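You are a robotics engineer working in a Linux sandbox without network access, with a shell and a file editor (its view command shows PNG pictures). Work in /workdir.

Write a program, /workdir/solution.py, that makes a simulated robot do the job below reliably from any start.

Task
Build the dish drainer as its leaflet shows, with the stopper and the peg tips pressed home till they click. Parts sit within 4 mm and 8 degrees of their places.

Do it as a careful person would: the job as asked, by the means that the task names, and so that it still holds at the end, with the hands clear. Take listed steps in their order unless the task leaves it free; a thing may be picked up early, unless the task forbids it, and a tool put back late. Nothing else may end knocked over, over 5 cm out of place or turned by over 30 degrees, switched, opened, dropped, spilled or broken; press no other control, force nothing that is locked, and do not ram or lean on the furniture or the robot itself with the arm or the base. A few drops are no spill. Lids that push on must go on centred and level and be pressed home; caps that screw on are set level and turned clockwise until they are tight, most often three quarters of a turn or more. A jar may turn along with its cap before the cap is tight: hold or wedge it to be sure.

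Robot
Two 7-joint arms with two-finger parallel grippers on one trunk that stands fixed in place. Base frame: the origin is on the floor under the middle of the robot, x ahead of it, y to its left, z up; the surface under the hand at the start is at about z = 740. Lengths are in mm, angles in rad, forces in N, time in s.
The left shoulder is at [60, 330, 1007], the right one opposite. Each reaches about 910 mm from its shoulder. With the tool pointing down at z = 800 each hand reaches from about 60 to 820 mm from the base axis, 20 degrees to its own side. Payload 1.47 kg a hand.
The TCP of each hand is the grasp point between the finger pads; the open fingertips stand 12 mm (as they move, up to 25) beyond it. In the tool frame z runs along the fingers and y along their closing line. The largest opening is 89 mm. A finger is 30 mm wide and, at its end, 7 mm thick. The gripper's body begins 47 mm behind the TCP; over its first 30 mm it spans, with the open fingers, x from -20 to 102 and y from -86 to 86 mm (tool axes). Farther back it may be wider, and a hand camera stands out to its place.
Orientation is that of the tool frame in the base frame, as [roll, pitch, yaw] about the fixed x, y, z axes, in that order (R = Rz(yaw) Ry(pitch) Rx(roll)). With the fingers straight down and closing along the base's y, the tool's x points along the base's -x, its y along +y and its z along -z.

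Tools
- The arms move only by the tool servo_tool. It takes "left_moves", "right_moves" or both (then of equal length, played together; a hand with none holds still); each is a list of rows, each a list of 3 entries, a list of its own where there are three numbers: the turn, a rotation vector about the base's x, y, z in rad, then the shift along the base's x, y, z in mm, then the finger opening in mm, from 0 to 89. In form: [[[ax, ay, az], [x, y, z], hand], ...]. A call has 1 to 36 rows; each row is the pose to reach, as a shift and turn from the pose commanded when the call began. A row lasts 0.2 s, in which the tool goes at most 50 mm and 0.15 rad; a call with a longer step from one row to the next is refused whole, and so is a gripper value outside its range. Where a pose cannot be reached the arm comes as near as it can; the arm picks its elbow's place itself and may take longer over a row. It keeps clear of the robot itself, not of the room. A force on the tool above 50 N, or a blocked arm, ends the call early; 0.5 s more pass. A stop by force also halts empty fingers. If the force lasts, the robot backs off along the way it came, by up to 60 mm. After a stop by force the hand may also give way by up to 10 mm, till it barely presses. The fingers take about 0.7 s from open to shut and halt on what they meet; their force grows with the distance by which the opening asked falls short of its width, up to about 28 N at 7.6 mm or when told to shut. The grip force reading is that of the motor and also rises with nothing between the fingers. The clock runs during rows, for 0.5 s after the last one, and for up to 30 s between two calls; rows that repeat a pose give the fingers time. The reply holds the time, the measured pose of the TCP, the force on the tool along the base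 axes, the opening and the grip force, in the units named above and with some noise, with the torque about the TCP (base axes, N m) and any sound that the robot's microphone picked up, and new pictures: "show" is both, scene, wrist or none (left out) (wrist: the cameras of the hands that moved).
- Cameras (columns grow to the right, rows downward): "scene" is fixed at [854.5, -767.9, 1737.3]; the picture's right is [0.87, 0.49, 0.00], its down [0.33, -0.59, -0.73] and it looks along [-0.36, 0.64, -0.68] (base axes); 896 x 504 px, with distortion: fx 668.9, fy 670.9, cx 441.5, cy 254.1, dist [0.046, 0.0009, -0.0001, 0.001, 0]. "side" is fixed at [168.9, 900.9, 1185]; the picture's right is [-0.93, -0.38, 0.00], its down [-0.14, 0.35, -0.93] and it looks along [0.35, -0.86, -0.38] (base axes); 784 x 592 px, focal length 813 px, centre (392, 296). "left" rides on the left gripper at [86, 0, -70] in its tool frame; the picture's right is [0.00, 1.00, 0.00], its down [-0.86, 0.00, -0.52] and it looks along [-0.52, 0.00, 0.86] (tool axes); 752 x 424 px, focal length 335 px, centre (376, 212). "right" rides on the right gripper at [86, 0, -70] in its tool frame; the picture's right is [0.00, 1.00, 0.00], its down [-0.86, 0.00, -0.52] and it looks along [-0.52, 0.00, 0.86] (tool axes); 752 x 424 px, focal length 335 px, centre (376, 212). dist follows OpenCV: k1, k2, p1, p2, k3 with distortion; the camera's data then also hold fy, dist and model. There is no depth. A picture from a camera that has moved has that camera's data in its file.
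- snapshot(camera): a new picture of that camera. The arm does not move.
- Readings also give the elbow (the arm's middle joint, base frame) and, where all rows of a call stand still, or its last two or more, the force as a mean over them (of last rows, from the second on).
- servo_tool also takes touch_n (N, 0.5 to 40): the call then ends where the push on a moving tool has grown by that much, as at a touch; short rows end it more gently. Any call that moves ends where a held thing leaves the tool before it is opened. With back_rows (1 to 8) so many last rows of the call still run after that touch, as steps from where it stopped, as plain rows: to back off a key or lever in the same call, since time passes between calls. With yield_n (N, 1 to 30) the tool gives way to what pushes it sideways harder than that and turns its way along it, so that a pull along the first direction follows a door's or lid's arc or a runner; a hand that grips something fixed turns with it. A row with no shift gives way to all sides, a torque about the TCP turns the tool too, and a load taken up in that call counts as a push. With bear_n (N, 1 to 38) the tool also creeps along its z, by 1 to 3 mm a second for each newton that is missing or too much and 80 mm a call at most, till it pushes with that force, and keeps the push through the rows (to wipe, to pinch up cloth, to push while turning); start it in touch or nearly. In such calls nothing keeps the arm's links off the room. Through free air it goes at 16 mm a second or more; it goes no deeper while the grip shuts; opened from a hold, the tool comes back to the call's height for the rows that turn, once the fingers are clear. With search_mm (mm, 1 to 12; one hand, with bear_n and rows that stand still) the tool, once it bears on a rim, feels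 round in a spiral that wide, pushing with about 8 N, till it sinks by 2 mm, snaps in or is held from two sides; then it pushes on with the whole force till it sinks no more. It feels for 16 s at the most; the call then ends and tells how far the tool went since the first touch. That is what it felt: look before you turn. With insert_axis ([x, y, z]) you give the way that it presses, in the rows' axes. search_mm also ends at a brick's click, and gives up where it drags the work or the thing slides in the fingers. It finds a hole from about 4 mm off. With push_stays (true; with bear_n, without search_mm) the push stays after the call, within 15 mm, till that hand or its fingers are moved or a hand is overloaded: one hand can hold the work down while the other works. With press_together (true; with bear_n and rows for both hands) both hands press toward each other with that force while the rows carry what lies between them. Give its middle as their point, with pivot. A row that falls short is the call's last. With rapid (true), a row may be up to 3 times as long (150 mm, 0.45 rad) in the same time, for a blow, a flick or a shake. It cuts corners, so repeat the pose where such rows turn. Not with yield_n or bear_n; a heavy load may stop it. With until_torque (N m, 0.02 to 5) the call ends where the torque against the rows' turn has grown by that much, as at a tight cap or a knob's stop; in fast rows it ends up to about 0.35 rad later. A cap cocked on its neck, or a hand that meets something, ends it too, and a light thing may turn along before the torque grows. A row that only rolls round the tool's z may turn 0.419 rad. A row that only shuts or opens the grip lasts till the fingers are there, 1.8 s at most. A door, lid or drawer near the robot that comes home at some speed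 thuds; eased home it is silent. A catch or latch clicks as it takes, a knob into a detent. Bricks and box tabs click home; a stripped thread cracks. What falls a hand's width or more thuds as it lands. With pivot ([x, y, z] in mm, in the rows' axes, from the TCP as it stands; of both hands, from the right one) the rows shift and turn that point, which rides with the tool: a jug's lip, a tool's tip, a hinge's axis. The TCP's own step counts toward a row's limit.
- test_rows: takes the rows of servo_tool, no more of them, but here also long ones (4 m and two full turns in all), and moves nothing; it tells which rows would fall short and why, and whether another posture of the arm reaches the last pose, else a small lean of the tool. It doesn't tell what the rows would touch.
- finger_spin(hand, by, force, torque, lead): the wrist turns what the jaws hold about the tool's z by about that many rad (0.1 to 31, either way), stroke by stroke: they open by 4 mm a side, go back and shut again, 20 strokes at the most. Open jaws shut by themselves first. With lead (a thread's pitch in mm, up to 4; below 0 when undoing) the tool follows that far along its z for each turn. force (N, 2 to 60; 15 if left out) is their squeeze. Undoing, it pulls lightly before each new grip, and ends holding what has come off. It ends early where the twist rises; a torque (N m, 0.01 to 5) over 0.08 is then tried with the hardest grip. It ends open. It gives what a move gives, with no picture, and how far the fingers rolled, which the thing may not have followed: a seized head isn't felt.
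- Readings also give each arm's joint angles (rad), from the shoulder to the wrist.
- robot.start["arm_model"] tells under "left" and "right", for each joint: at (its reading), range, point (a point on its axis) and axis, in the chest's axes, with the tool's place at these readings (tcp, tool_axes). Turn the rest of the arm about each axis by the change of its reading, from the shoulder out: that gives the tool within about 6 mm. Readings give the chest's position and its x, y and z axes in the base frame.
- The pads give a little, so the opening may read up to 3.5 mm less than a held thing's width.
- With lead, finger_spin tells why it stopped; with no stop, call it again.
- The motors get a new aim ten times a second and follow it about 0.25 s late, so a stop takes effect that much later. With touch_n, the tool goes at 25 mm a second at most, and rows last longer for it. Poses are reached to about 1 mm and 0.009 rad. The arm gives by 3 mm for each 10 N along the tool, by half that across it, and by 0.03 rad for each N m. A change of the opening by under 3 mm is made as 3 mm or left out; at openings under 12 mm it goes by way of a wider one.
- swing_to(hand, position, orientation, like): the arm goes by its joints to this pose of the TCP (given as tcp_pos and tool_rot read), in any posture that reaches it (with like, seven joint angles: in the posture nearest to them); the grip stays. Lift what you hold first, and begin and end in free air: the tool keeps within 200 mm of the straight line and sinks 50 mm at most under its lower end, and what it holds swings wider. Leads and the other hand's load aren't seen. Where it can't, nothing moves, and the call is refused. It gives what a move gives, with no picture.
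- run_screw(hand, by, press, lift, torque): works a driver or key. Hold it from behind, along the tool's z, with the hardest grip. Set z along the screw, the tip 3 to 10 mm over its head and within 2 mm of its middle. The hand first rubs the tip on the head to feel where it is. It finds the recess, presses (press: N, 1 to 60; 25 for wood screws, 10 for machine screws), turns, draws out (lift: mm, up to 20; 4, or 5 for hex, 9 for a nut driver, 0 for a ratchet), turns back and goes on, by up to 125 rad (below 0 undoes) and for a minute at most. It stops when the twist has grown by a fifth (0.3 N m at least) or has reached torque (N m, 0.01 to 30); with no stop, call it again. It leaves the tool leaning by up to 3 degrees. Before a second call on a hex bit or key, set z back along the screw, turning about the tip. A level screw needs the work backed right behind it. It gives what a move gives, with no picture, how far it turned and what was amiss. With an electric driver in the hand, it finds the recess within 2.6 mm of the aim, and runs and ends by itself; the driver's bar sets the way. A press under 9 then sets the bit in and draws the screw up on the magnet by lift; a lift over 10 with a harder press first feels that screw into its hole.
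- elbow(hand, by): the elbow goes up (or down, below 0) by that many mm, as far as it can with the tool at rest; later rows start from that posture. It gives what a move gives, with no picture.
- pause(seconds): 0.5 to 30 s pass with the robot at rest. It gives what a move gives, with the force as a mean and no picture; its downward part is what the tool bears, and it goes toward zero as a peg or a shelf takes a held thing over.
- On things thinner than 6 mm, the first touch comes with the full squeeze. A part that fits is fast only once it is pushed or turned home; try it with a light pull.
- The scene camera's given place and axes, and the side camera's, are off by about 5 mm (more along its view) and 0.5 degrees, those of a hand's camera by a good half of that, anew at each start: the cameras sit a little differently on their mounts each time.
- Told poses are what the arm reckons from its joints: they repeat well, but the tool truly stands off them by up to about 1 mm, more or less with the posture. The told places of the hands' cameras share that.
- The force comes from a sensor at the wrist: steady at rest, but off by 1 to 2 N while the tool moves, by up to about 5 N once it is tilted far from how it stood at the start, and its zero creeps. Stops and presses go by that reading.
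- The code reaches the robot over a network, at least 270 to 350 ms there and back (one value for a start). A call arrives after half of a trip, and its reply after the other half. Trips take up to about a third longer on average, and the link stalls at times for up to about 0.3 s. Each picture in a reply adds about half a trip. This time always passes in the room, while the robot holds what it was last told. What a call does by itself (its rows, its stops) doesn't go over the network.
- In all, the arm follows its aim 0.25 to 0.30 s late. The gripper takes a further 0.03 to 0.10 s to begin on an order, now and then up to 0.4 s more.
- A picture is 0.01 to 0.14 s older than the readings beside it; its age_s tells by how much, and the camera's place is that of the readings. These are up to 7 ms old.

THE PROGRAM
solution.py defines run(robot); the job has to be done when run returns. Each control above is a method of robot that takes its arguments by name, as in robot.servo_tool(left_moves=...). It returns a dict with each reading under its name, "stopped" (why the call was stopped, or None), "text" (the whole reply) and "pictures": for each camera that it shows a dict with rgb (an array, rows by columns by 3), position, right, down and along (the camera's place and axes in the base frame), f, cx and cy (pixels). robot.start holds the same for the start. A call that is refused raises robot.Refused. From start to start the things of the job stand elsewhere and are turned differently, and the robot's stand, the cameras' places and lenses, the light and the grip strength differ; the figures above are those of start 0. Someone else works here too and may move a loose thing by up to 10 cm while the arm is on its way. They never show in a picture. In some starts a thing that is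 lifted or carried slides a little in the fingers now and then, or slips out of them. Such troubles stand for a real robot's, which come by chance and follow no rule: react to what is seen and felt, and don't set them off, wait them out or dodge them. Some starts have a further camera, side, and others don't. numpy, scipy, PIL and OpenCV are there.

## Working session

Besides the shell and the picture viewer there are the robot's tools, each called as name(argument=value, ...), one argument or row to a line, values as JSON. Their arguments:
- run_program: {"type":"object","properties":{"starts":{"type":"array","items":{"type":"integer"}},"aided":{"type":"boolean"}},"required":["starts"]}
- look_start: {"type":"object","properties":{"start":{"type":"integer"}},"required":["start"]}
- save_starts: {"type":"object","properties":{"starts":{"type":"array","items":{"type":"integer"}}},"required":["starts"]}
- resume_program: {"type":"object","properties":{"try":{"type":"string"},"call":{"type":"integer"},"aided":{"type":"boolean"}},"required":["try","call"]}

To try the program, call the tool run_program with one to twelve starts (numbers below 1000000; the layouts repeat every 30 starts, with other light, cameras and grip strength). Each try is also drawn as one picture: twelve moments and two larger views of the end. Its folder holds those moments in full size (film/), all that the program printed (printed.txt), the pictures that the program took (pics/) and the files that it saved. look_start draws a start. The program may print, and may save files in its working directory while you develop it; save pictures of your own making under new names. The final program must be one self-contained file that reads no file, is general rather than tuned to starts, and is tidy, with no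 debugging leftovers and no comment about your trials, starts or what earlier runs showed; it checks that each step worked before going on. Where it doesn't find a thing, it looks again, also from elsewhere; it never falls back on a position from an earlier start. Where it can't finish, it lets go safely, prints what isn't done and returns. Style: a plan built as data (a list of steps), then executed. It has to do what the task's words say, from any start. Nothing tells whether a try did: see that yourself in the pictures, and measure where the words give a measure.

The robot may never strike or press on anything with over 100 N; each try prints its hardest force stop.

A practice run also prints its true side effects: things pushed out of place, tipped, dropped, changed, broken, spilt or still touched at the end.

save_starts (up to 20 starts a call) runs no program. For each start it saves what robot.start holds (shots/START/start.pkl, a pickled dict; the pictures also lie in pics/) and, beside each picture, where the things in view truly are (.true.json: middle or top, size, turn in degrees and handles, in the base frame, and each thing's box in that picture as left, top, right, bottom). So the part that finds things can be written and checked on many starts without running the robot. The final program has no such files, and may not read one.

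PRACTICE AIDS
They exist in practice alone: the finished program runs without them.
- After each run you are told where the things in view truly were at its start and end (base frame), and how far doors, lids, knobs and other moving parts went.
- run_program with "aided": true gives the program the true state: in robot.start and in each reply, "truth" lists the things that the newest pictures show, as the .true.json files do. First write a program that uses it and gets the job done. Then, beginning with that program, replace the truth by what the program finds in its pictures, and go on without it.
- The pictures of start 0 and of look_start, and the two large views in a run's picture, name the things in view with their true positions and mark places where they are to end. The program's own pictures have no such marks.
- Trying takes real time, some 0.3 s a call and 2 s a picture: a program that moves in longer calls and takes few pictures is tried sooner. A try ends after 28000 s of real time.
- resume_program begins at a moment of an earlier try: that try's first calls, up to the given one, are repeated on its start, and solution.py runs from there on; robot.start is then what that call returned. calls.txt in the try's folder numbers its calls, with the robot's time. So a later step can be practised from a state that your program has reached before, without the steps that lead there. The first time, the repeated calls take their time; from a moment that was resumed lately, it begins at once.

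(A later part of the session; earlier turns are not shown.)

View /workdir/view/m.png

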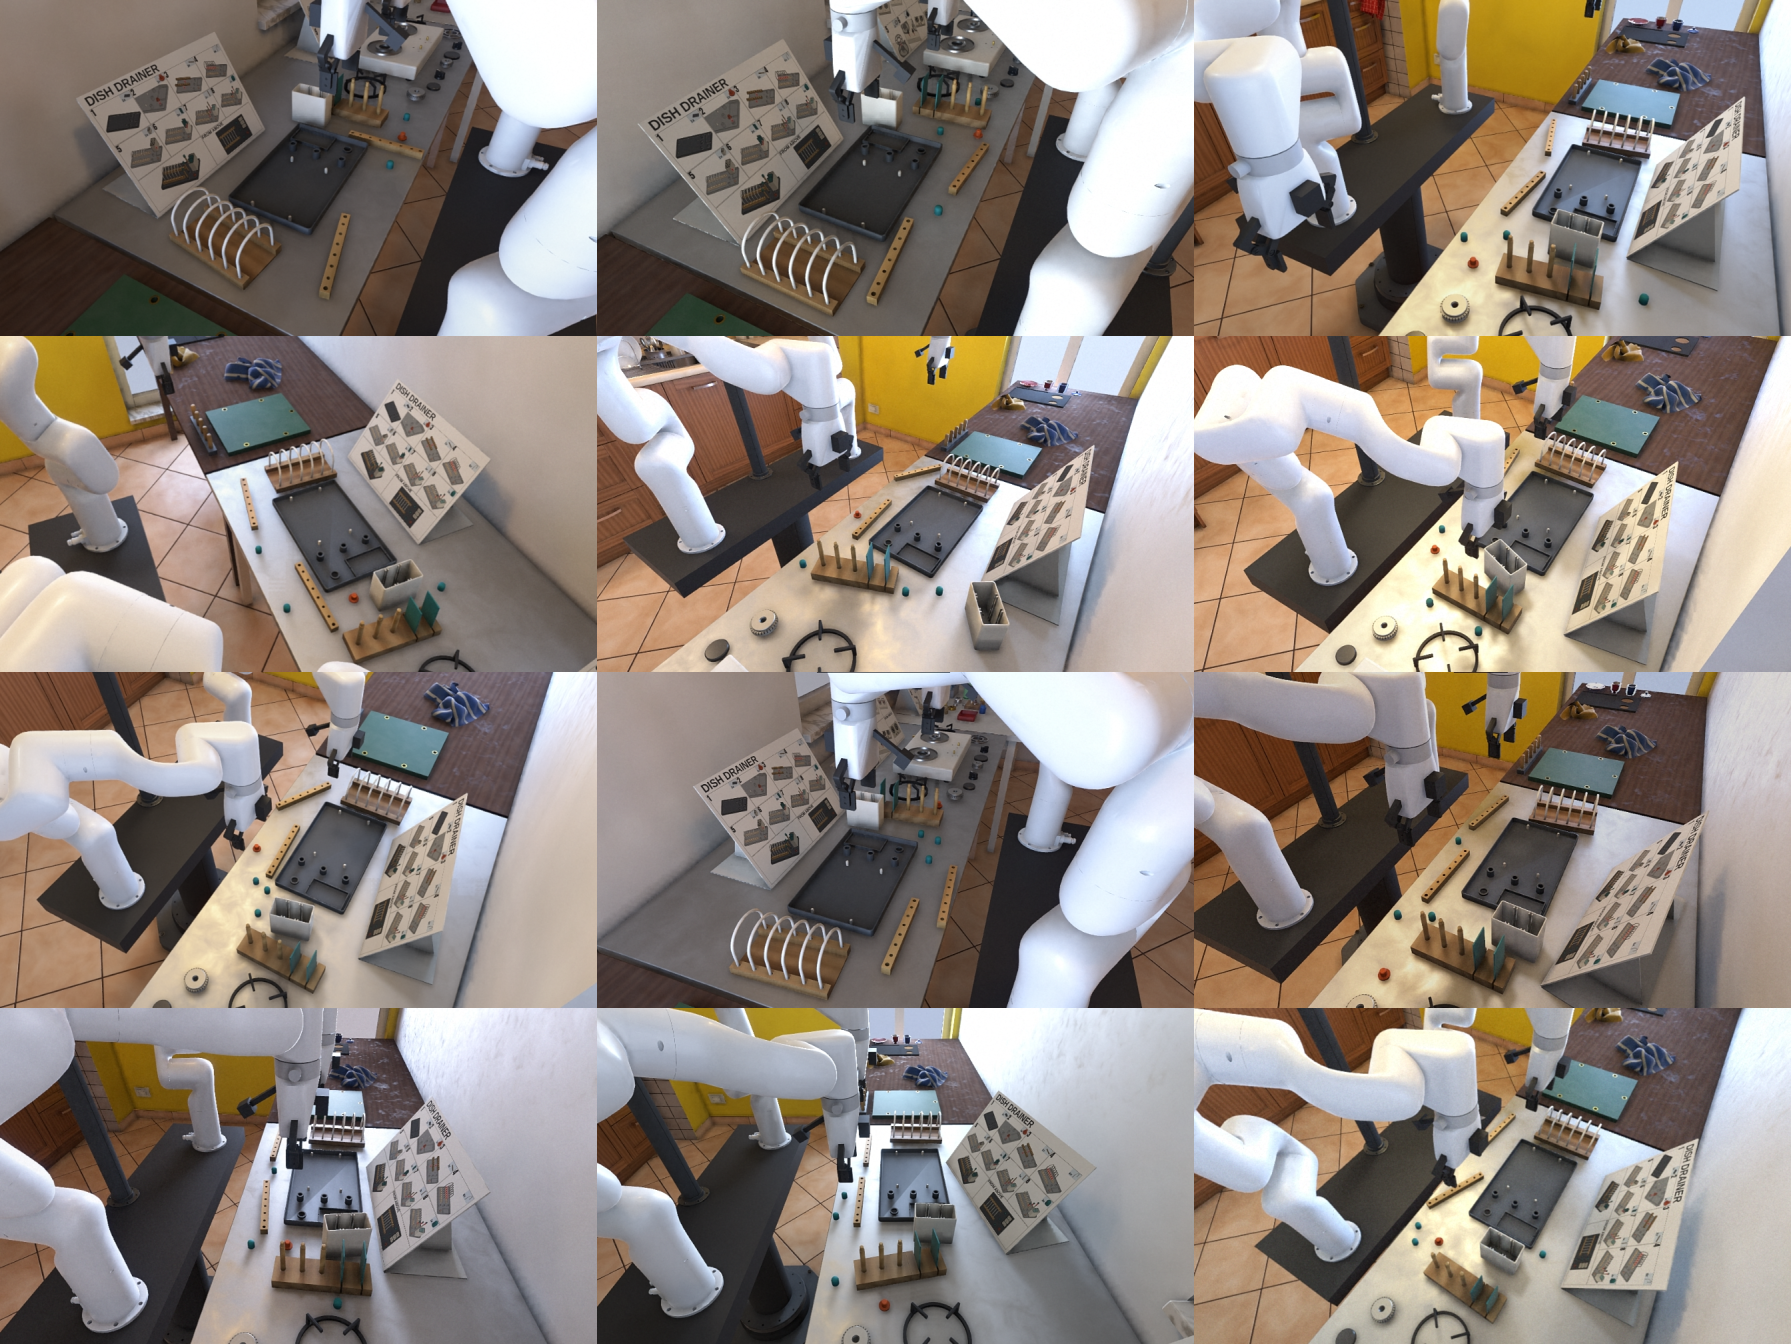

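```bash
cd /workdir; cat > solution.py <<'EOF'
import numpy as np, pickle, json
from scipy.spatial.transform import Rotation as Rot
def down(yaw=0,pitch=0):
    return Rot.from_euler('z',yaw,degrees=True)*Rot.from_euler('y',-pitch,degrees=True)*Rot.from_matrix(np.diag([-1.,1,-1]))
def run(robot):
    st=dict(r=robot.start)
    def go(h,p,R,op=89,show=None):
        r=st['r']; p0=np.array(r[h+'_tcp_pos']); R0=Rot.from_euler('xyz',r[h+'_tool_rot'])
        d=np.array(p)-p0; w=(R*R0.inv()).as_rotvec()
        n=int(max(np.linalg.norm(d)/40,np.linalg.norm(w)/0.13))+1
        rows=[[list(w*(i+1)/n),list(d*(i+1)/n),op] for i in range(n)]
        rows.append(rows[-1])
        kw={h+'_moves':rows}
        if show: kw['show']=show
        st['r']=robot.servo_tool(**kw)
        print(h,np.round(p),st['r'][h+'_tcp_pos'],st['r']['stopped'])
        return st['r']
    def cam(h,c,yaw,pitch):
        R=down(yaw,pitch)
        return go(h,np.array(c)-R.apply([86,0,-70]),R,show='wrist')
    print(robot.start.get('truth'))
    go('right',[350,-300,1080],down())
    r=cam('left',[520,110,1050],0,28)
    print(r['text']); print(r.keys()); print(r.get('truth'))
    cam('left',[600,200,1040],0,28)
    cam('left',[600,100,1040],0,28)
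    cam('left',[600,10,1040],0,28)
    cam('left',[560,180,960],0,28)
    cam('left',[560,20,960],0,28)
    cam('left',[480,120,1020],0,-30)
    cam('left',[480,40,920],0,-30)
    cam('left',[480,200,920],0,-30)
    cam('left',[400,380,1000],0,0)
    cam('left',[280,250,900],0,-30)
    go('left',[450,350,1050],down())
    cam('right',[500,-125,1000],0,-30)
    cam('right',[400,-260,980],0,0)
    cam('right',[300,-250,900],0,0)
    cam('right',[220,-250,850],0,15)
EOF
```

```text
(no output)
```

run_program(
  starts=[0],
  aided=true,
)

```text
start 0: the program ran to its end; ended at 39 s after 17 calls; force stops 0; side effects: none; picture: runs/004_start0/film.png
truly, at the start (base frame, mm): bamboo rail middle [284.0, 254.0, 750.0], turned -93.0 degrees; bamboo rail middle [276.0, -55.0, 750.0], turned -104.0 degrees; plate hoop middle [405.0, 379.0, 794.0], turned 4.0 degrees; plate hoop middle [441.0, 381.0, 794.0], turned 4.0 degrees; plate hoop middle [477.0, 384.0, 794.0], turned 4.0 degrees; plate hoop middle [513.0, 387.0, 794.0], turned 4.0 degrees; plate hoop middle [549.0, 389.0, 794.0], turned 4.0 degrees; plate hoop middle [585.0, 392.0, 794.0], turned 4.0 degrees; glass peg middle [485.0, -259.0, 801.0], turned 93.0 degrees; glass peg middle [440.0, -261.0, 801.0], turned 93.0 degrees; glass peg middle [395.0, -264.0, 801.0], turned 93.0 degrees; cream cutlery holder middle [502.0, -124.0, 790.0], turned -109.0 degrees; divider middle [529.0, -257.0, 800.0], turned -87.0 degrees; divider middle [574.0, -255.0, 800.0], turned -87.0 degrees; peg tip middle [358.0, -327.0, 750.0], turned -158.0 degrees; peg tip middle [360.0, -154.0, 750.0], turned -176.0 degrees
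truly, at the end (base frame, mm): bamboo rail middle [284.0, 254.0, 750.0], turned -93.0 degrees; bamboo rail middle [276.0, -55.0, 750.0], turned -104.0 degrees; plate hoop middle [405.0, 379.0, 794.0], turned 4.0 degrees; plate hoop middle [441.0, 381.0, 794.0], turned 4.0 degrees; plate hoop middle [477.0, 384.0, 794.0], turned 4.0 degrees; plate hoop middle [513.0, 387.0, 794.0], turned 4.0 degrees; plate hoop middle [549.0, 389.0, 794.0], turned 4.0 degrees; plate hoop middle [585.0, 392.0, 794.0], turned 4.0 degrees; glass peg middle [485.0, -259.0, 801.0], turned 93.0 degrees; glass peg middle [440.0, -261.0, 801.0], turned 93.0 degrees; glass peg middle [395.0, -264.0, 801.0], turned 93.0 degrees; cream cutlery holder middle [502.0, -124.0, 790.0], turned -109.0 degrees; divider middle [529.0, -257.0, 800.0], turned -87.0 degrees; divider middle [574.0, -255.0, 800.0], turned -87.0 degrees; peg tip middle [358.0, -327.0, 750.0], turned -158.0 degrees; peg tip middle [360.0, -154.0, 750.0], turned -176.0 degrees
aw': 4.0, 'tilt': 2, 'foot_top_z': [744.0, 845.0]}, {'name': 'plate hoop', 'centre': [477.0, 384.0, 794.0], 'size': [6.0, 108.0, 101.0], 'yaw': 4.0, 'tilt': 2, 'foot_top_z': [744.0, 845.0]}, {'name': 'plate hoop', 'centre': [513.0, 387.0, 794.0], 'size': [6.0, 108.0, 101.0], 'yaw': 4.0, 'tilt': 2, 'foot_top_z': [744.0, 845.0]}, {'name': 'plate hoop', 'centre': [549.0, 389.0, 794.0], 'size': [6.0, 108.0, 101.0], 'yaw': 4.0, 'tilt': 2, 'foot_top_z': [744.0, 845.0]}, {'name': 'plate hoop', 'centre': [585.0, 392.0, 794.0], 'size': [6.0, 108.0, 101.0], 'yaw': 4.0, 'tilt': 2, 'foot_top_z': [744.0, 845.0]}, {'name': 'glass peg', 'centre': [485.0, -259.0, 801.0], 'size': [12.0, 12.0, 115.0], 'yaw': 93.0, 'tilt': 0, 'foot_top_z': [744.0, 859.0]}, {'name': 'glass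 peg', 'centre': [440.0, -261.0, 801.0], 'size': [12.0, 12.0, 115.0], 'yaw': 93.0, 'tilt': 0, 'foot_top_z': [744.0, 859.0]}, {'name': 'glass peg', 'centre': [395.0, -264.0, 801.0], 'size': [12.0, 12.0, 115.0], 'yaw': 93.0, 'tilt': 0, 'foot_top_z': [744.0, 859.0]}, {'name': 'cream cutlery holder', 'centre': [502.0, -124.0, 790.0], 'size': [56.0, 108.0, 100.0], 'yaw': -109.0, 'tilt': 0, 'foot_top_z': [740.0, 840.0]}, {'name': 'divider', 'centre': [529.0, -257.0, 800.0], 'size': [48.0, 3.0, 112.0], 'yaw': -87.0, 'tilt': 1, 'foot_top_z': [744.0, 856.0]}, {'name': 'divider', 'centre': [574.0, -255.0, 800.0], 'size': [48.0, 3.0, 112.0], 'yaw': -87.0, 'tilt': 1, 'foot_top_z': [744.0, 856.0]}, {'name': 'peg tip', 'centre': [358.0, -327.0, 750.0], 'size': [18.0, 18.0, 21.0], 'yaw': -158.0, 'tilt': 0, 'foot_top_z': [740.0, 761.0]}, {'name': 'peg tip', 'centre': [360.0, -154.0, 750.0], 'size': [18.0, 18.0, 21.0], 'yaw': -176.0, 'tilt': 0, 'foot_top_z': [740.0, 761.0]}]
left [ 709.  200. 1019.] [709.4, 200.5, 1017.9] None
left [ 709.  100. 1019.] [708.1, 99.6, 1018.6] None
left [ 709.   10. 1019.] [709.4, 10.4, 1017.8] None
left [669. 180. 939.] [668.3, 180.0, 939.0] None
left [669.  20. 939.] [668.6, 19.7, 938.5] None
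left [519. 120. 916.] [519.6, 120.6, 916.8] None
left [519.  40. 816.] [519.4, 39.2, 816.2] None
left [519. 200. 816.] [519.7, 201.3, 816.1] None
left [486. 380. 930.] [485.8, 379.4, 930.1] None
left [319. 250. 796.] [319.6, 249.9, 796.7] None
left [ 450  350 1050] [450.8, 350.0, 1050.5] None
right [ 539. -125.  896.] [539.2, -124.9, 896.2] None
right [ 486. -260.  910.] [486.2, -260.6, 910.5] None
right [ 386. -250.  830.] [386.0, -249.8, 829.6] None
right [ 321. -250.  805.] [320.6, -250.0, 804.8] None
```

```bash
cd /workdir; ls runs/004_start0 runs/004_start0/pics; cat runs/004_start0/calls.txt | head -5; grep -v "^\[{" runs/004_start0/printed.txt | cut -c1-400 | head -40; cat > mont.py <<'EOF'
import sys,cv2,numpy as np
def mont(files,out='view/m.png',cols=2,scale=1.0,rot=False):
    ims=[cv2.imread(f) if isinstance(f,str) else f for f in files]
    if rot: ims=[np.ascontiguousarray(i[::-1,::-1]) for i in ims]
    ims=[cv2.resize(i,None,fx=scale,fy=scale,interpolation=cv2.INTER_CUBIC if scale>1 else cv2.INTER_AREA) for i in ims]
    for i,f in zip(ims,files):
        if isinstance(f,str): cv2.putText(i,f.split('/')[-1][:-4],(3,14),0,0.5,(0,255,255),1)
    h=max(i.shape[0] for i in ims); w=max(i.shape[1] for i in ims)
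    rows=(len(ims)+cols-1)//cols
    M=np.zeros((rows*h,cols*w,3),np.uint8)
    for k,i in enumerate(ims): M[k//cols*h:k//cols*h+i.shape[0],k%cols*w:k%cols*w+i.shape[1]]=i
    cv2.imwrite(out,M)
if __name__=='__main__':
    mont(sys.argv[3:],cols=int(sys.argv[1]),scale=float(sys.argv[2]))
EOF
python3 -c "
from mont import *
import glob
f=sorted(glob.glob('runs/004_start0/pics/*left.png'))
print(f)
mont(f[1:7] if '000' in f[0] else f[:6],rot=True,scale=1.3)
"
```

```text
runs/004_start0:
calls.txt
film
film.png
pics
printed.txt
solution.py

runs/004_start0/pics:
000_left.json
000_left.png
000_right.json
000_right.png
000_scene.json
000_scene.png
000_side.json
000_side.png
002_left.json
002_left.png
003_left.json
003_left.png
005_left.json
005_left.png
006_left.json
006_left.png
007_left.json
007_left.png
009_left.json
009_left.png
010_left.json
010_left.png
012_left.json
012_left.png
013_left.json
013_left.png
014_left.json
014_left.png
016_left.json
016_left.png
019_right.json
019_right.png
020_right.json
020_right.png
022_right.json
022_right.png
023_right.json
023_right.png
1 2.0 s servo_tool
2 4.1 s servo_tool
3 6.1 s servo_tool
4 7.9 s servo_tool
5 9.9 s servo_tool
right [ 350 -300 1080] [349.9, -300.5, 1080.0] None
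left [ 629.  110. 1029.] [628.7, 109.3, 1029.6] None
t: 4.1
left_tcp_pos: [628.7, 109.3, 1029.6]
left_tool_rot: [3.14, 0.489, -3.141]
left_ft_force: [-0.7, 1.0, -0.9]
left_wrist_torque: [-0.14, -0.16, -0.09]
left_opening: 88.8
left_finger_force: 0.1
left_joint angles: [-0.766, 0.593, 1.482, 1.796, -1.037, 1.044, -2.119]
left_elbow: [217.0, 409.0, 1247.1]
right_tcp_pos: [350.0, -300.1, 1080.1]
right_tool_rot: [-3.142, 0.0, 3.141]
right_ft_force: [-0.2, 0.0, 0.0]
right_wrist_torque: [0.0, -0.03, 0.0]
right_opening: 88.8
right_finger_force: 0.1
right_joint angles: [0.89, -0.77, -0.508, 2.258, -0.346, 1.585, -2.637]
right_elbow: [-28.0, -479.0, 1249.2]
left joints allow a turn about the tool's z of: [1.047, -5.411]
chest position: [0.0, -0.1, 1007.1]
chest axes: [[1.0, -0.0001, 0.0], [0.0001, 1.0, 0.0], [0.0, 0.0, 1.0]]
dict_keys(['stopped', 'text', 't', 'left_tcp_pos', 'left_tool_rot', 'left_ft_force', 'left_wrist_torque', 'left_opening', 'left_finger_force', 'left_joint angles', 'left_elbow', 'right_tcp_pos', 'right_tool_rot', 'right_ft_force', 'right_wrist_torque', 'right_opening', 'right_finger_force', 'right_joint angles', 'right_elbow', "left joints allow a turn about the tool's z of", 'chest position', 'ch
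left [ 709.  200. 1019.] [709.4, 200.5, 1017.9] None
left [ 709.  100. 1019.] [708.1, 99.6, 1018.6] None
left [ 709.   10. 1019.] [709.4, 10.4, 1017.8] None
left [669. 180. 939.] [668.3, 180.0, 939.0] None
left [669.  20. 939.] [668.6, 19.7, 938.5] None
left [519. 120. 916.] [519.6, 120.6, 916.8] None
left [519.  40. 816.] [519.4, 39.2, 816.2] None
left [519. 200. 816.] [519.7, 201.3, 816.1] None
left [486. 380. 930.] [485.8, 379.4, 930.1] None
left [319. 250. 796.] [319.6, 249.9, 796.7] None
left [ 450  350 1050] [450.8, 350.0, 1050.5] None
right [ 539. -125.  896.] [539.2, -124.9, 896.2] None
right [ 486. -260.  910.] [486.2, -260.6, 910.5] None
right [ 386. -250.  830.] [386.0, -249.8, 829.6] None
right [ 321. -250.  805.] [320.6, -250.0, 804.8] None
['runs/004_start0/pics/000_left.png', 'runs/004_start0/pics/002_left.png', 'runs/004_start0/pics/003_left.png', 'runs/004_start0/pics/005_left.png', 'runs/004_start0/pics/006_left.png', 'runs/004_start0/pics/007_left.png', 'runs/004_start0/pics/009_left.png', 'runs/004_start0/pics/010_left.png', 'runs/004_start0/pics/012_left.png', 'runs/004_start0/pics/013_left.png', 'runs/004_start0/pics/014_left.png', 'runs/004_start0/pics/016_left.png']
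```

View /workdir/view/m.png

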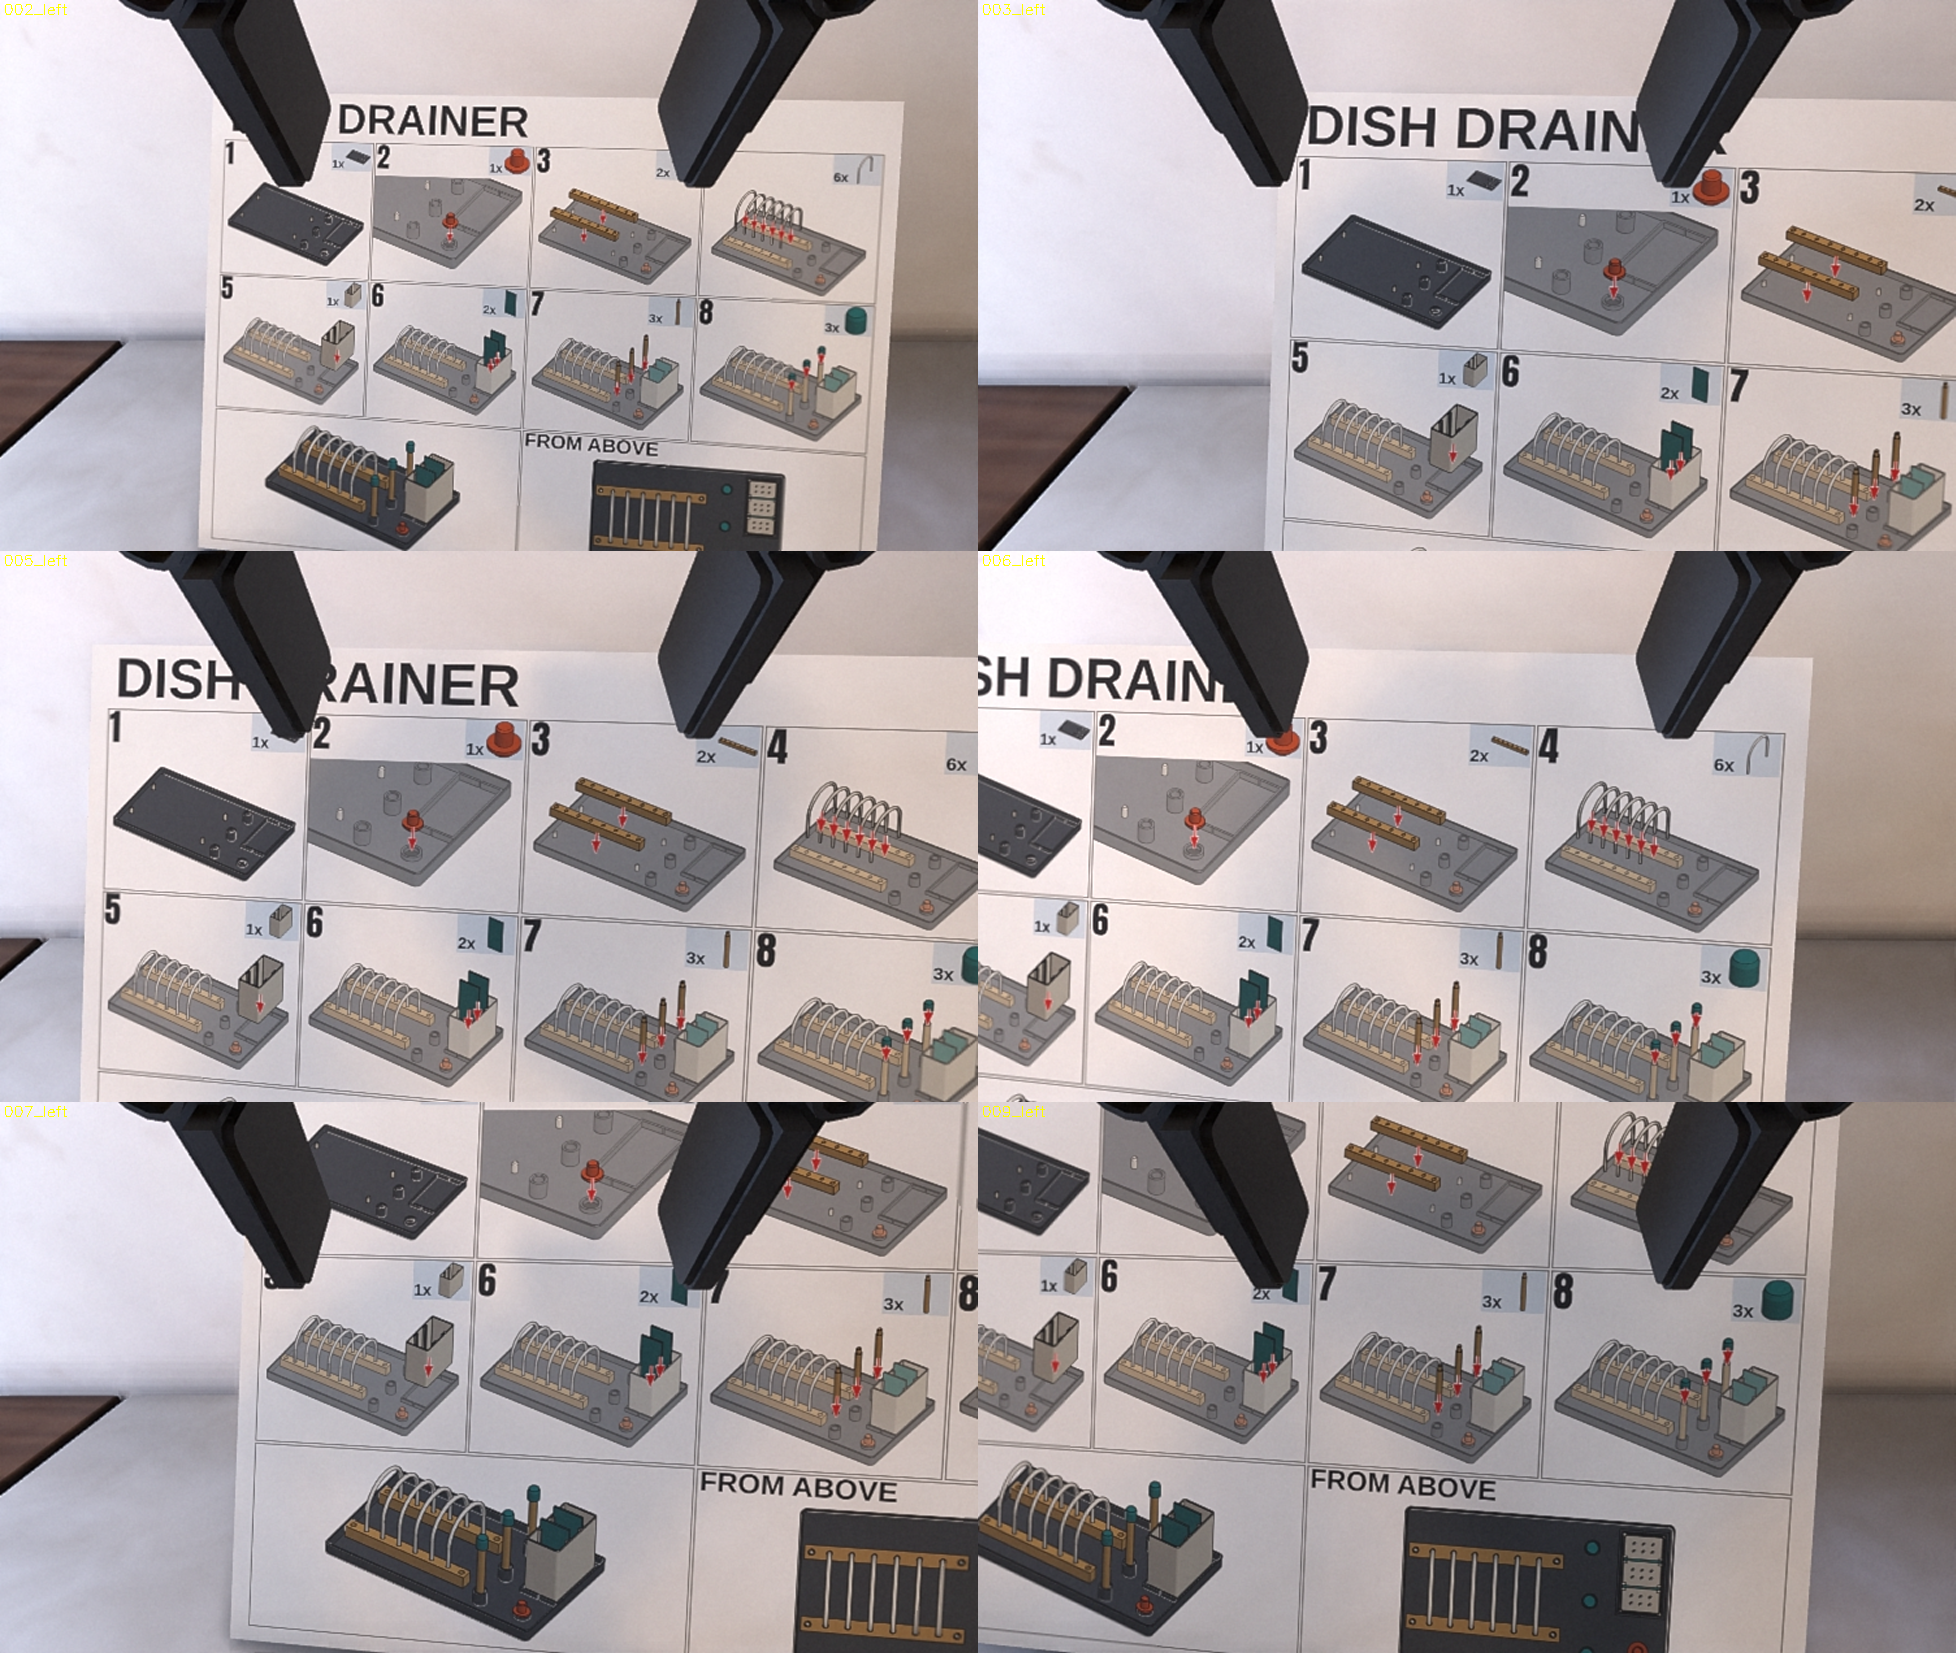

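```bash
cd /workdir; python3 -c "
from mont import *
import glob
f=sorted(glob.glob('runs/004_start0/pics/*left.png'))[7:]+sorted(glob.glob('runs/004_start0/pics/*right.png'))[1:]
mont(f[:4],scale=1.3)
mont(f[4:],out='view/m2.png',scale=1.3)
"
```

```text
(no output)
```

View /workdir/view/m.png

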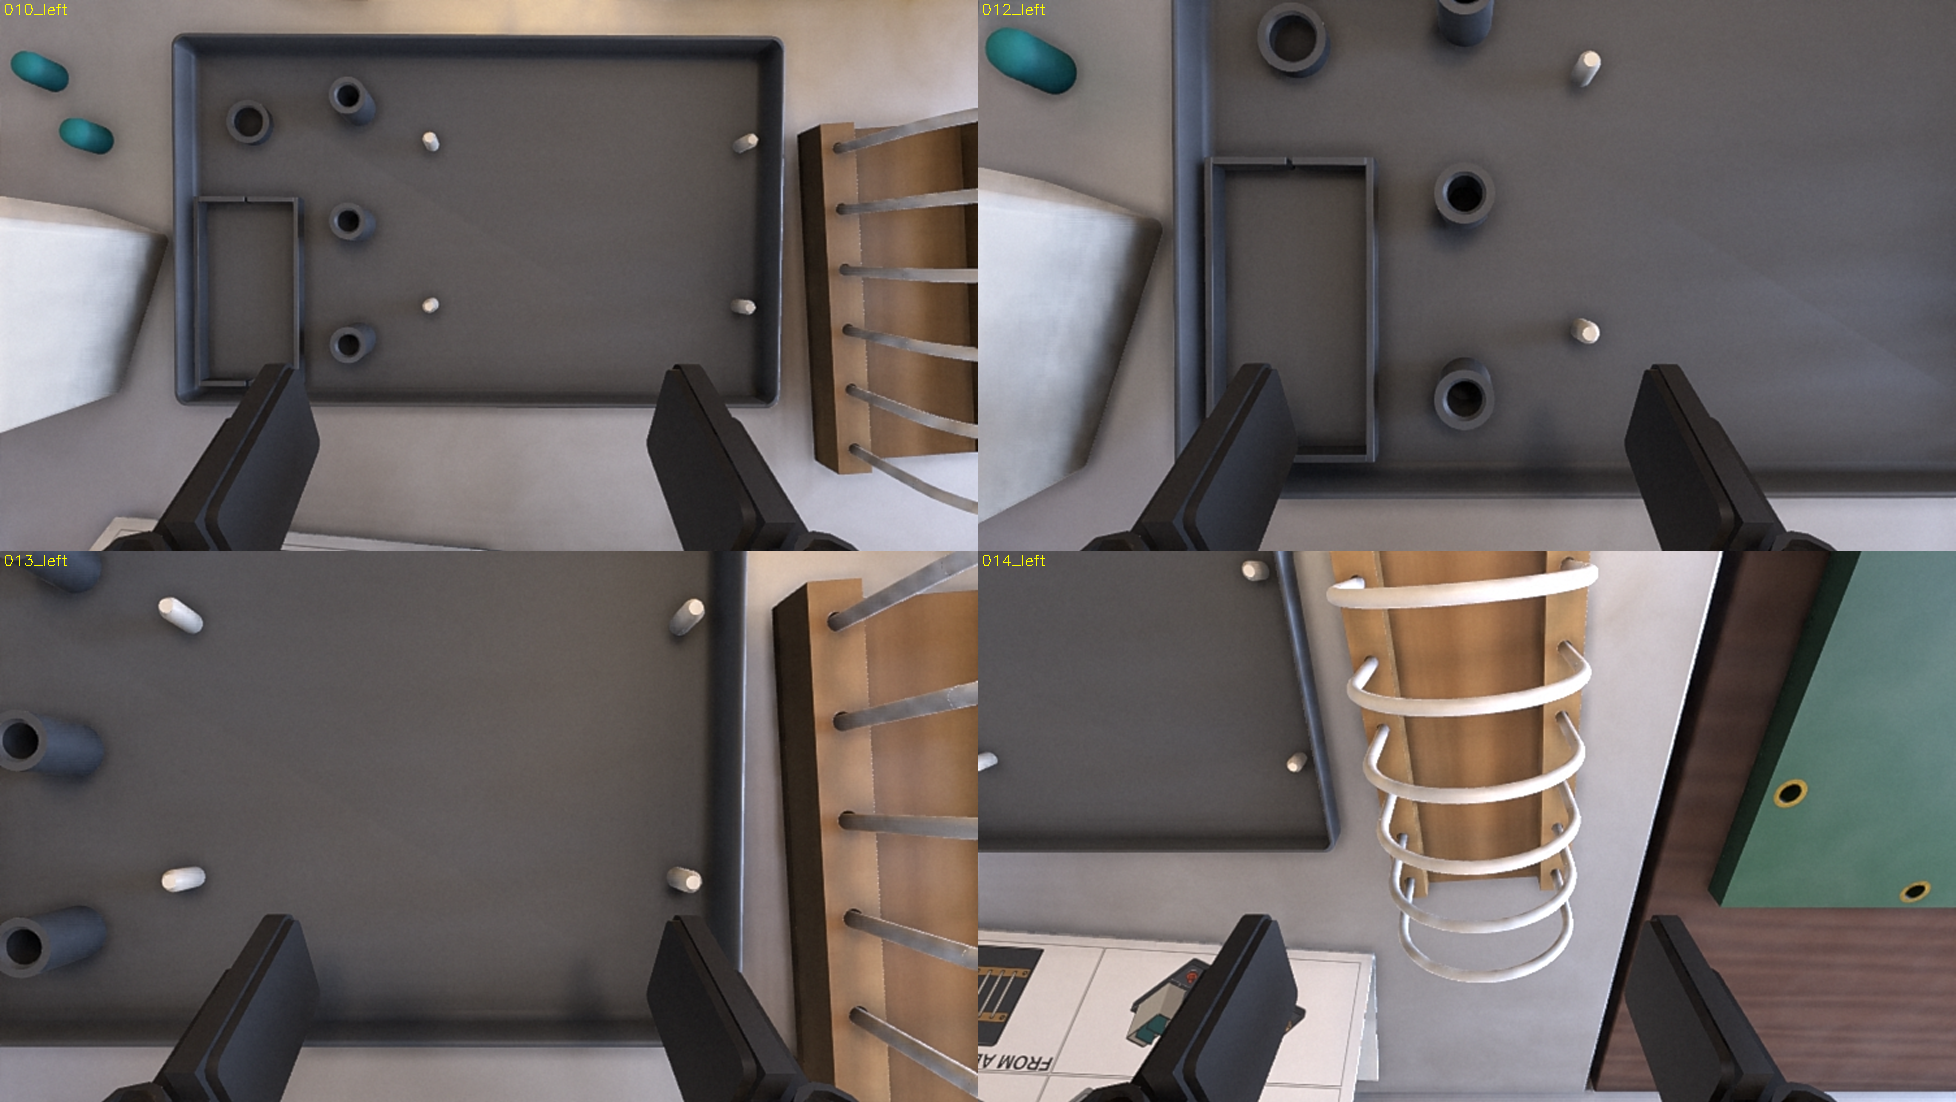

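View /workdir/view/m2.png

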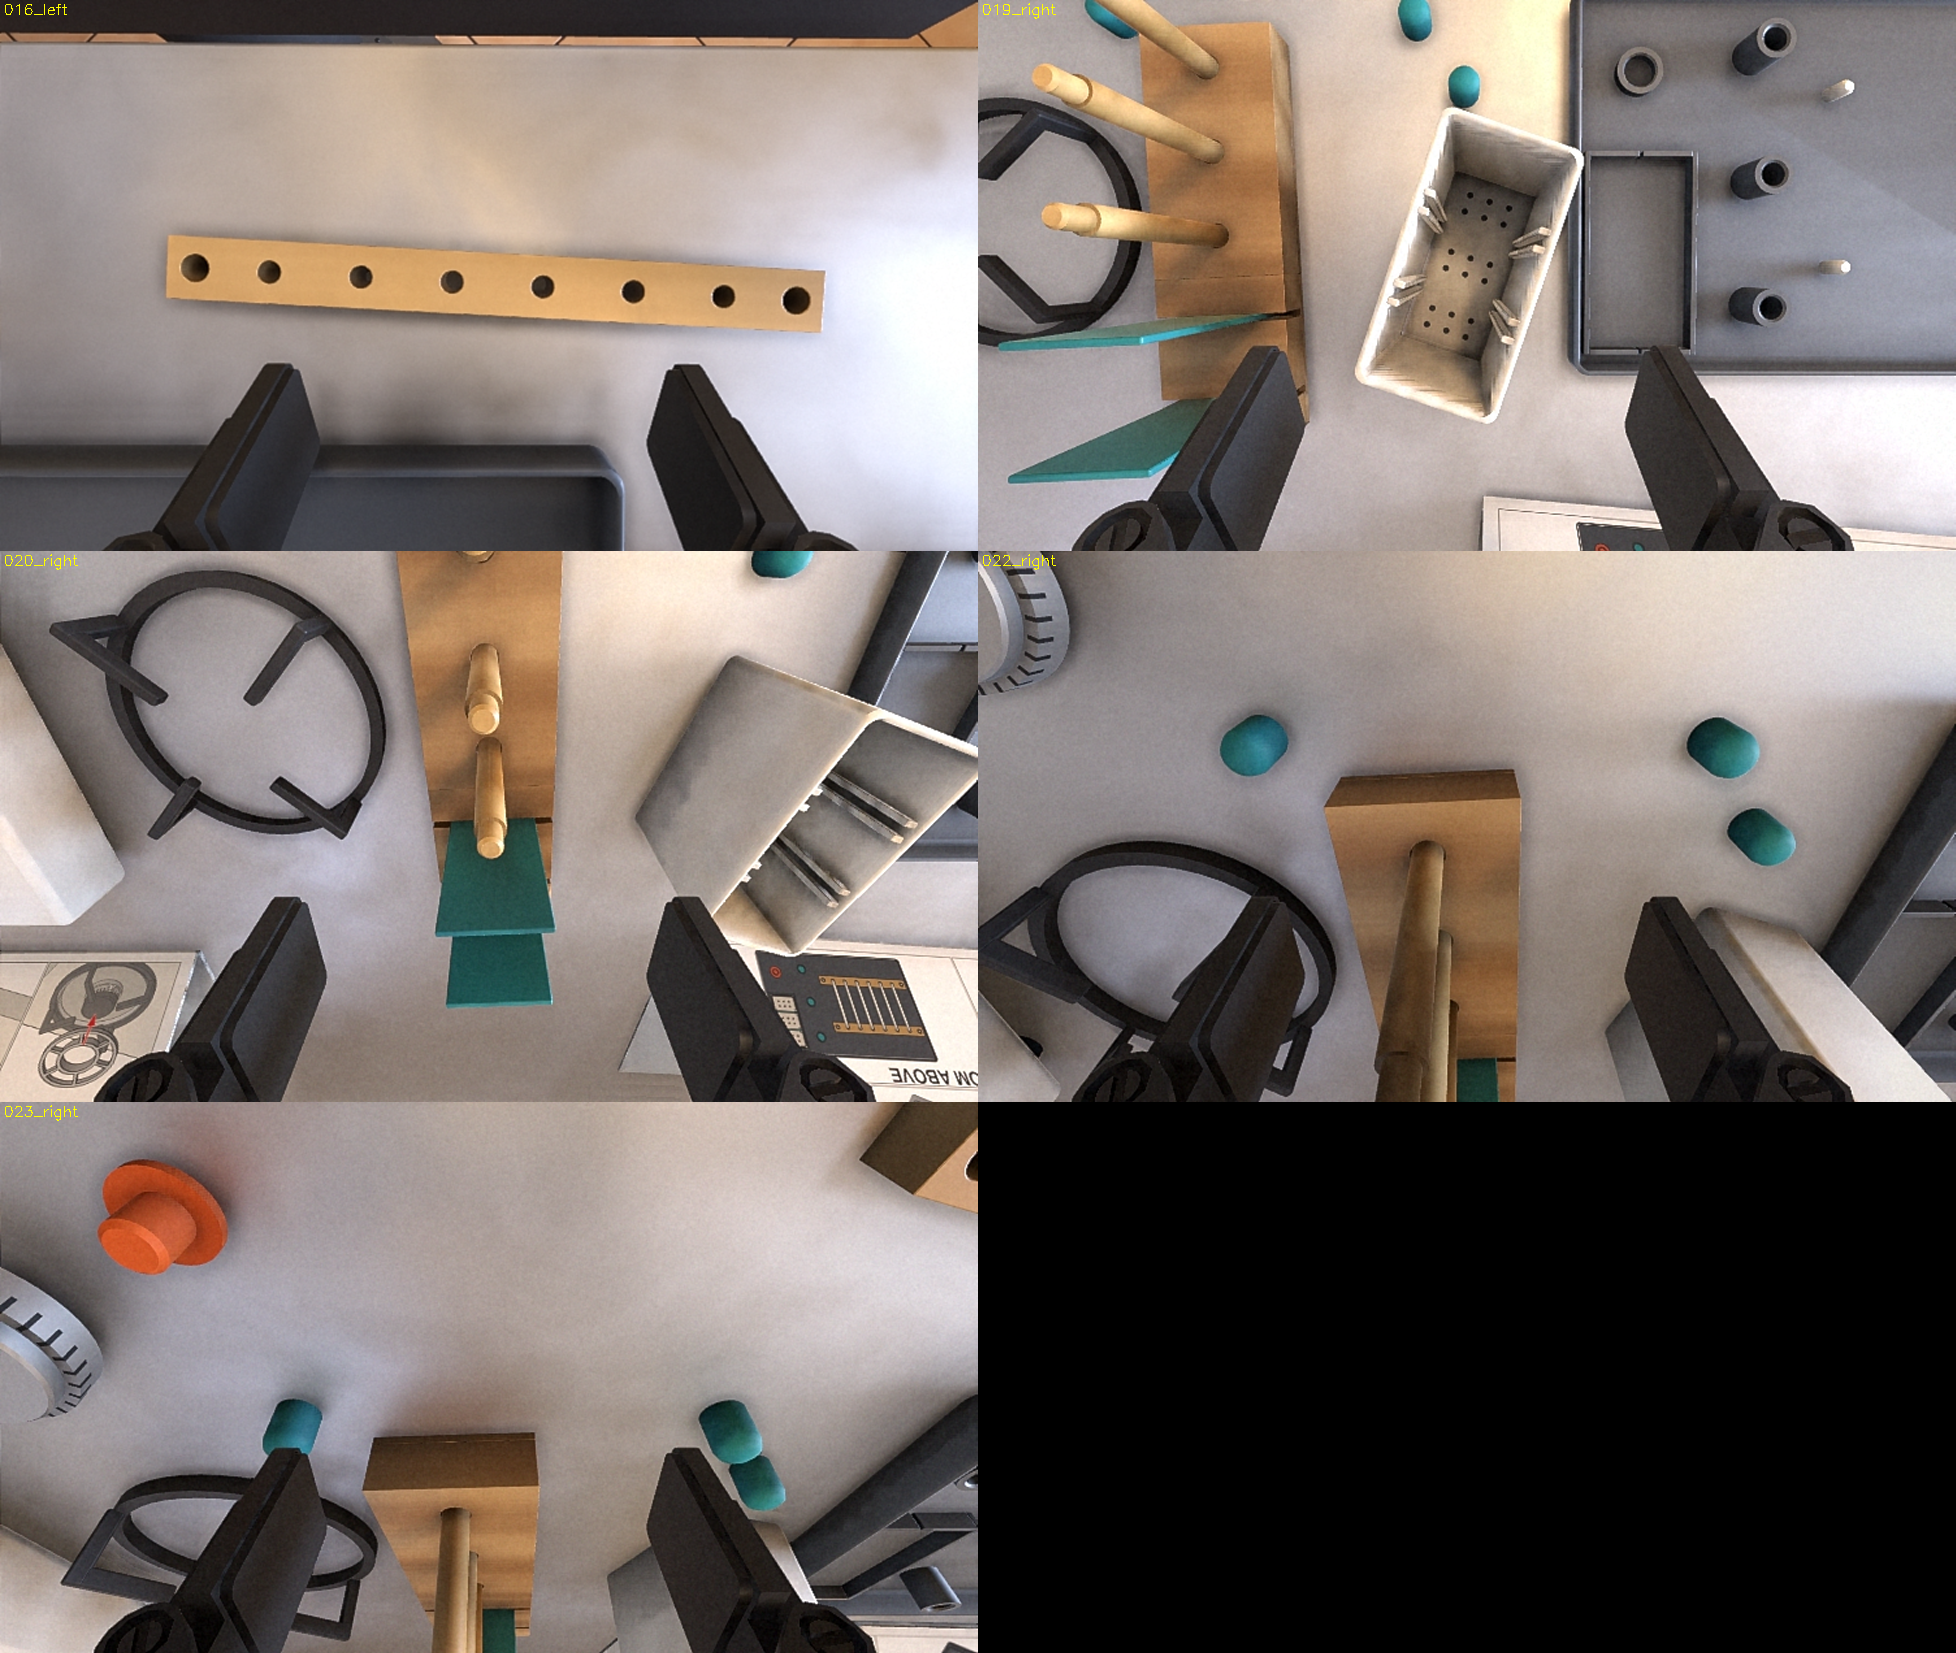

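```bash
cd /workdir; python3 -c "
import pickle,numpy as np
from scipy.spatial.transform import Rotation as Rot
from mont import *
for s in range(30):
    st=pickle.load(open(f'shots/{s}/start.pkl','rb'))
    o=[]
    for h in ['left','right']:
        p=st['pictures'][h]; R=Rot.from_euler('xyz',st[h+'_tool_rot']).as_matrix()
        o.append((np.round(R.T@(p['position']-st[h+'_tcp_pos']),1).tolist(),p['rgb'].shape[:2],p['f'],p['cx'],p.get('dist'),np.round(st[h+'_tcp_pos']).tolist(),np.round(st[h+'_joint angles'],1).tolist()))
    if s<12: print(s,o[0][:5],o[0][5:],o[1][2],o[1][5:])
    else: print(s,o[0][1:5],o[1][2])
mont([f'shots/{s}/pics/000_{h}.png' for s in range(2,12) for h in ['right','left']],cols=4,scale=0.62)
"; cat runs/004_start0/pics/010_left.json
```

```text
0 ([85.4, -0.1, -69.8], (424, 752), 334.9, 376.0, None) ([555.0, 284.0, 992.0], [-1.2, 0.8, 1.7, 1.8, -0.8, 1.5, -2.5]) 334.9 ([373.0, -119.0, 1080.0], [1.1, -0.4, -0.4, 2.1, -0.1, 1.4, -2.4])
1 ([85.5, -0.6, -69.6], (424, 752), 334.9, 376.0, None) ([490.0, 212.0, 1001.0], [1.8, -0.5, -1.3, 2.0, -0.5, 1.3, -2.4]) 334.9 ([400.0, -233.0, 1073.0], [1.3, -0.7, -0.8, 2.1, -0.4, 1.5, -2.4])
2 ([86.8, -0.4, -69.7], (424, 752), 334.9, 376.0, None) ([388.0, 51.0, 1085.0], [0.7, -0.2, 0.0, 1.9, 0.0, 1.4, -2.4]) 334.9 ([388.0, -252.0, 1077.0], [1.3, -0.7, -0.7, 2.2, -0.5, 1.6, -2.4])
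3 ([85.5, -0.0, -69.9], (424, 752), 334.9, 376.0, None) ([480.0, 113.0, 1014.0], [0.3, -0.0, 0.1, 1.9, 0.0, 1.2, -2.7]) 334.9 ([458.0, -268.0, 1002.0], [1.6, -0.7, -1.1, 2.2, -0.6, 1.4, -2.4])
4 ([86.9, 0.3, -69.8], (424, 752), 334.9, 376.0, None) ([450.0, 668.0, 1058.0], [-0.5, 0.1, -0.2, 1.6, 0.0, 1.4, 2.4]) 334.9 ([342.0, -614.0, 1020.0], [-0.7, -0.3, -0.1, 2.2, -0.0, 1.2, 2.4])
5 ([85.6, -0.0, -70.0], (424, 752), 334.9, 376.0, None) ([354.0, 602.0, 1014.0], [-0.7, -0.3, -0.1, 2.2, -0.0, 1.2, 2.4]) 334.9 ([351.0, -605.0, 1053.0], [-0.7, -0.3, -0.1, 2.1, -0.0, 1.3, 2.4])
6 ([87.0, 0.3, -69.8], (424, 752), 334.9, 376.0, None) ([315.0, 639.0, 1028.0], [-0.3, -0.3, -0.5, 2.1, -0.2, 1.3, 2.4]) 334.9 ([445.0, -129.0, 1008.0], [0.8, -0.2, -0.3, 2.1, -0.1, 1.2, -2.6])
7 ([86.1, 0.8, -69.6], (424, 752), 334.9, 376.0, None) ([431.0, 168.0, 1044.0], [1.1, -0.3, -0.6, 2.1, -0.2, 1.3, -2.6]) 334.9 ([466.0, -210.0, 986.0], [1.4, -0.3, -1.0, 2.2, -0.3, 1.2, -2.6])
8 ([85.5, 0.5, -69.7], (424, 752), 334.9, 376.0, None) ([493.0, 205.0, 981.0], [1.9, -0.6, -1.3, 2.0, -0.6, 1.3, -2.4]) 334.9 ([426.0, -180.0, 1057.0], [1.5, -0.5, -0.9, 2.1, -0.4, 1.4, -2.4])
9 ([85.2, 0.6, -69.4], (424, 752), 334.9, 376.0, None) ([449.0, 111.0, 1053.0], [0.6, -0.1, -0.0, 1.9, -0.0, 1.3, -2.6]) 334.9 ([394.0, -242.0, 1085.0], [1.3, -0.7, -0.7, 2.1, -0.4, 1.6, -2.4])
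10 ([87.0, 0.4, -69.8], (424, 752), 334.9, 376.0, None) ([434.0, 161.0, 1047.0], [0.7, -0.2, -0.2, 2.1, -0.1, 1.3, -2.7]) 334.9 ([418.0, -198.0, 1035.0], [1.4, -0.5, -0.8, 2.2, -0.4, 1.4, -2.4])
11 ([85.5, -0.0, -70.1], (424, 752), 334.9, 376.0, None) ([465.0, 250.0, 991.0], [1.4, -0.4, -1.0, 2.2, -0.4, 1.2, -2.6]) 334.9 ([436.0, -155.0, 1054.0], [1.5, -0.4, -0.9, 2.0, -0.3, 1.4, -2.4])
12 ((424, 752), 334.9, 376.0, None) 334.9
13 ((424, 752), 334.9, 376.0, None) 334.9
14 ((424, 752), 334.9, 376.0, None) 334.9
15 ((424, 752), 334.9, 376.0, None) 334.9
16 ((424, 752), 334.9, 376.0, None) 334.9
17 ((424, 752), 334.9, 376.0, None) 334.9
18 ((424, 752), 334.9, 376.0, None) 334.9
19 ((424, 752), 334.9, 376.0, None) 334.9
20 ((424, 752), 334.9, 376.0, None) 334.9
21 ((424, 752), 334.9, 376.0, None) 334.9
22 ((424, 752), 334.9, 376.0, None) 334.9
23 ((424, 752), 334.9, 376.0, None) 334.9
24 ((424, 752), 334.9, 376.0, None) 334.9
25 ((424, 752), 334.9, 376.0, None) 334.9
26 ((424, 752), 334.9, 376.0, None) 334.9
27 ((424, 752), 334.9, 376.0, None) 334.9
28 ((424, 752), 334.9, 376.0, None) 334.9
29 ((424, 752), 334.9, 376.0, None) 334.9
{"position": [480.9, 120.8, 1020.2], "right": [-0.0007, 1.0, -0.0014], "down": [0.9998, 0.0008, 0.0197], "along": [0.0197, -0.0014, -0.9998], "f": 334.9, "cx": 376.0, "cy": 212.0, "age_s": 0.025}
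```

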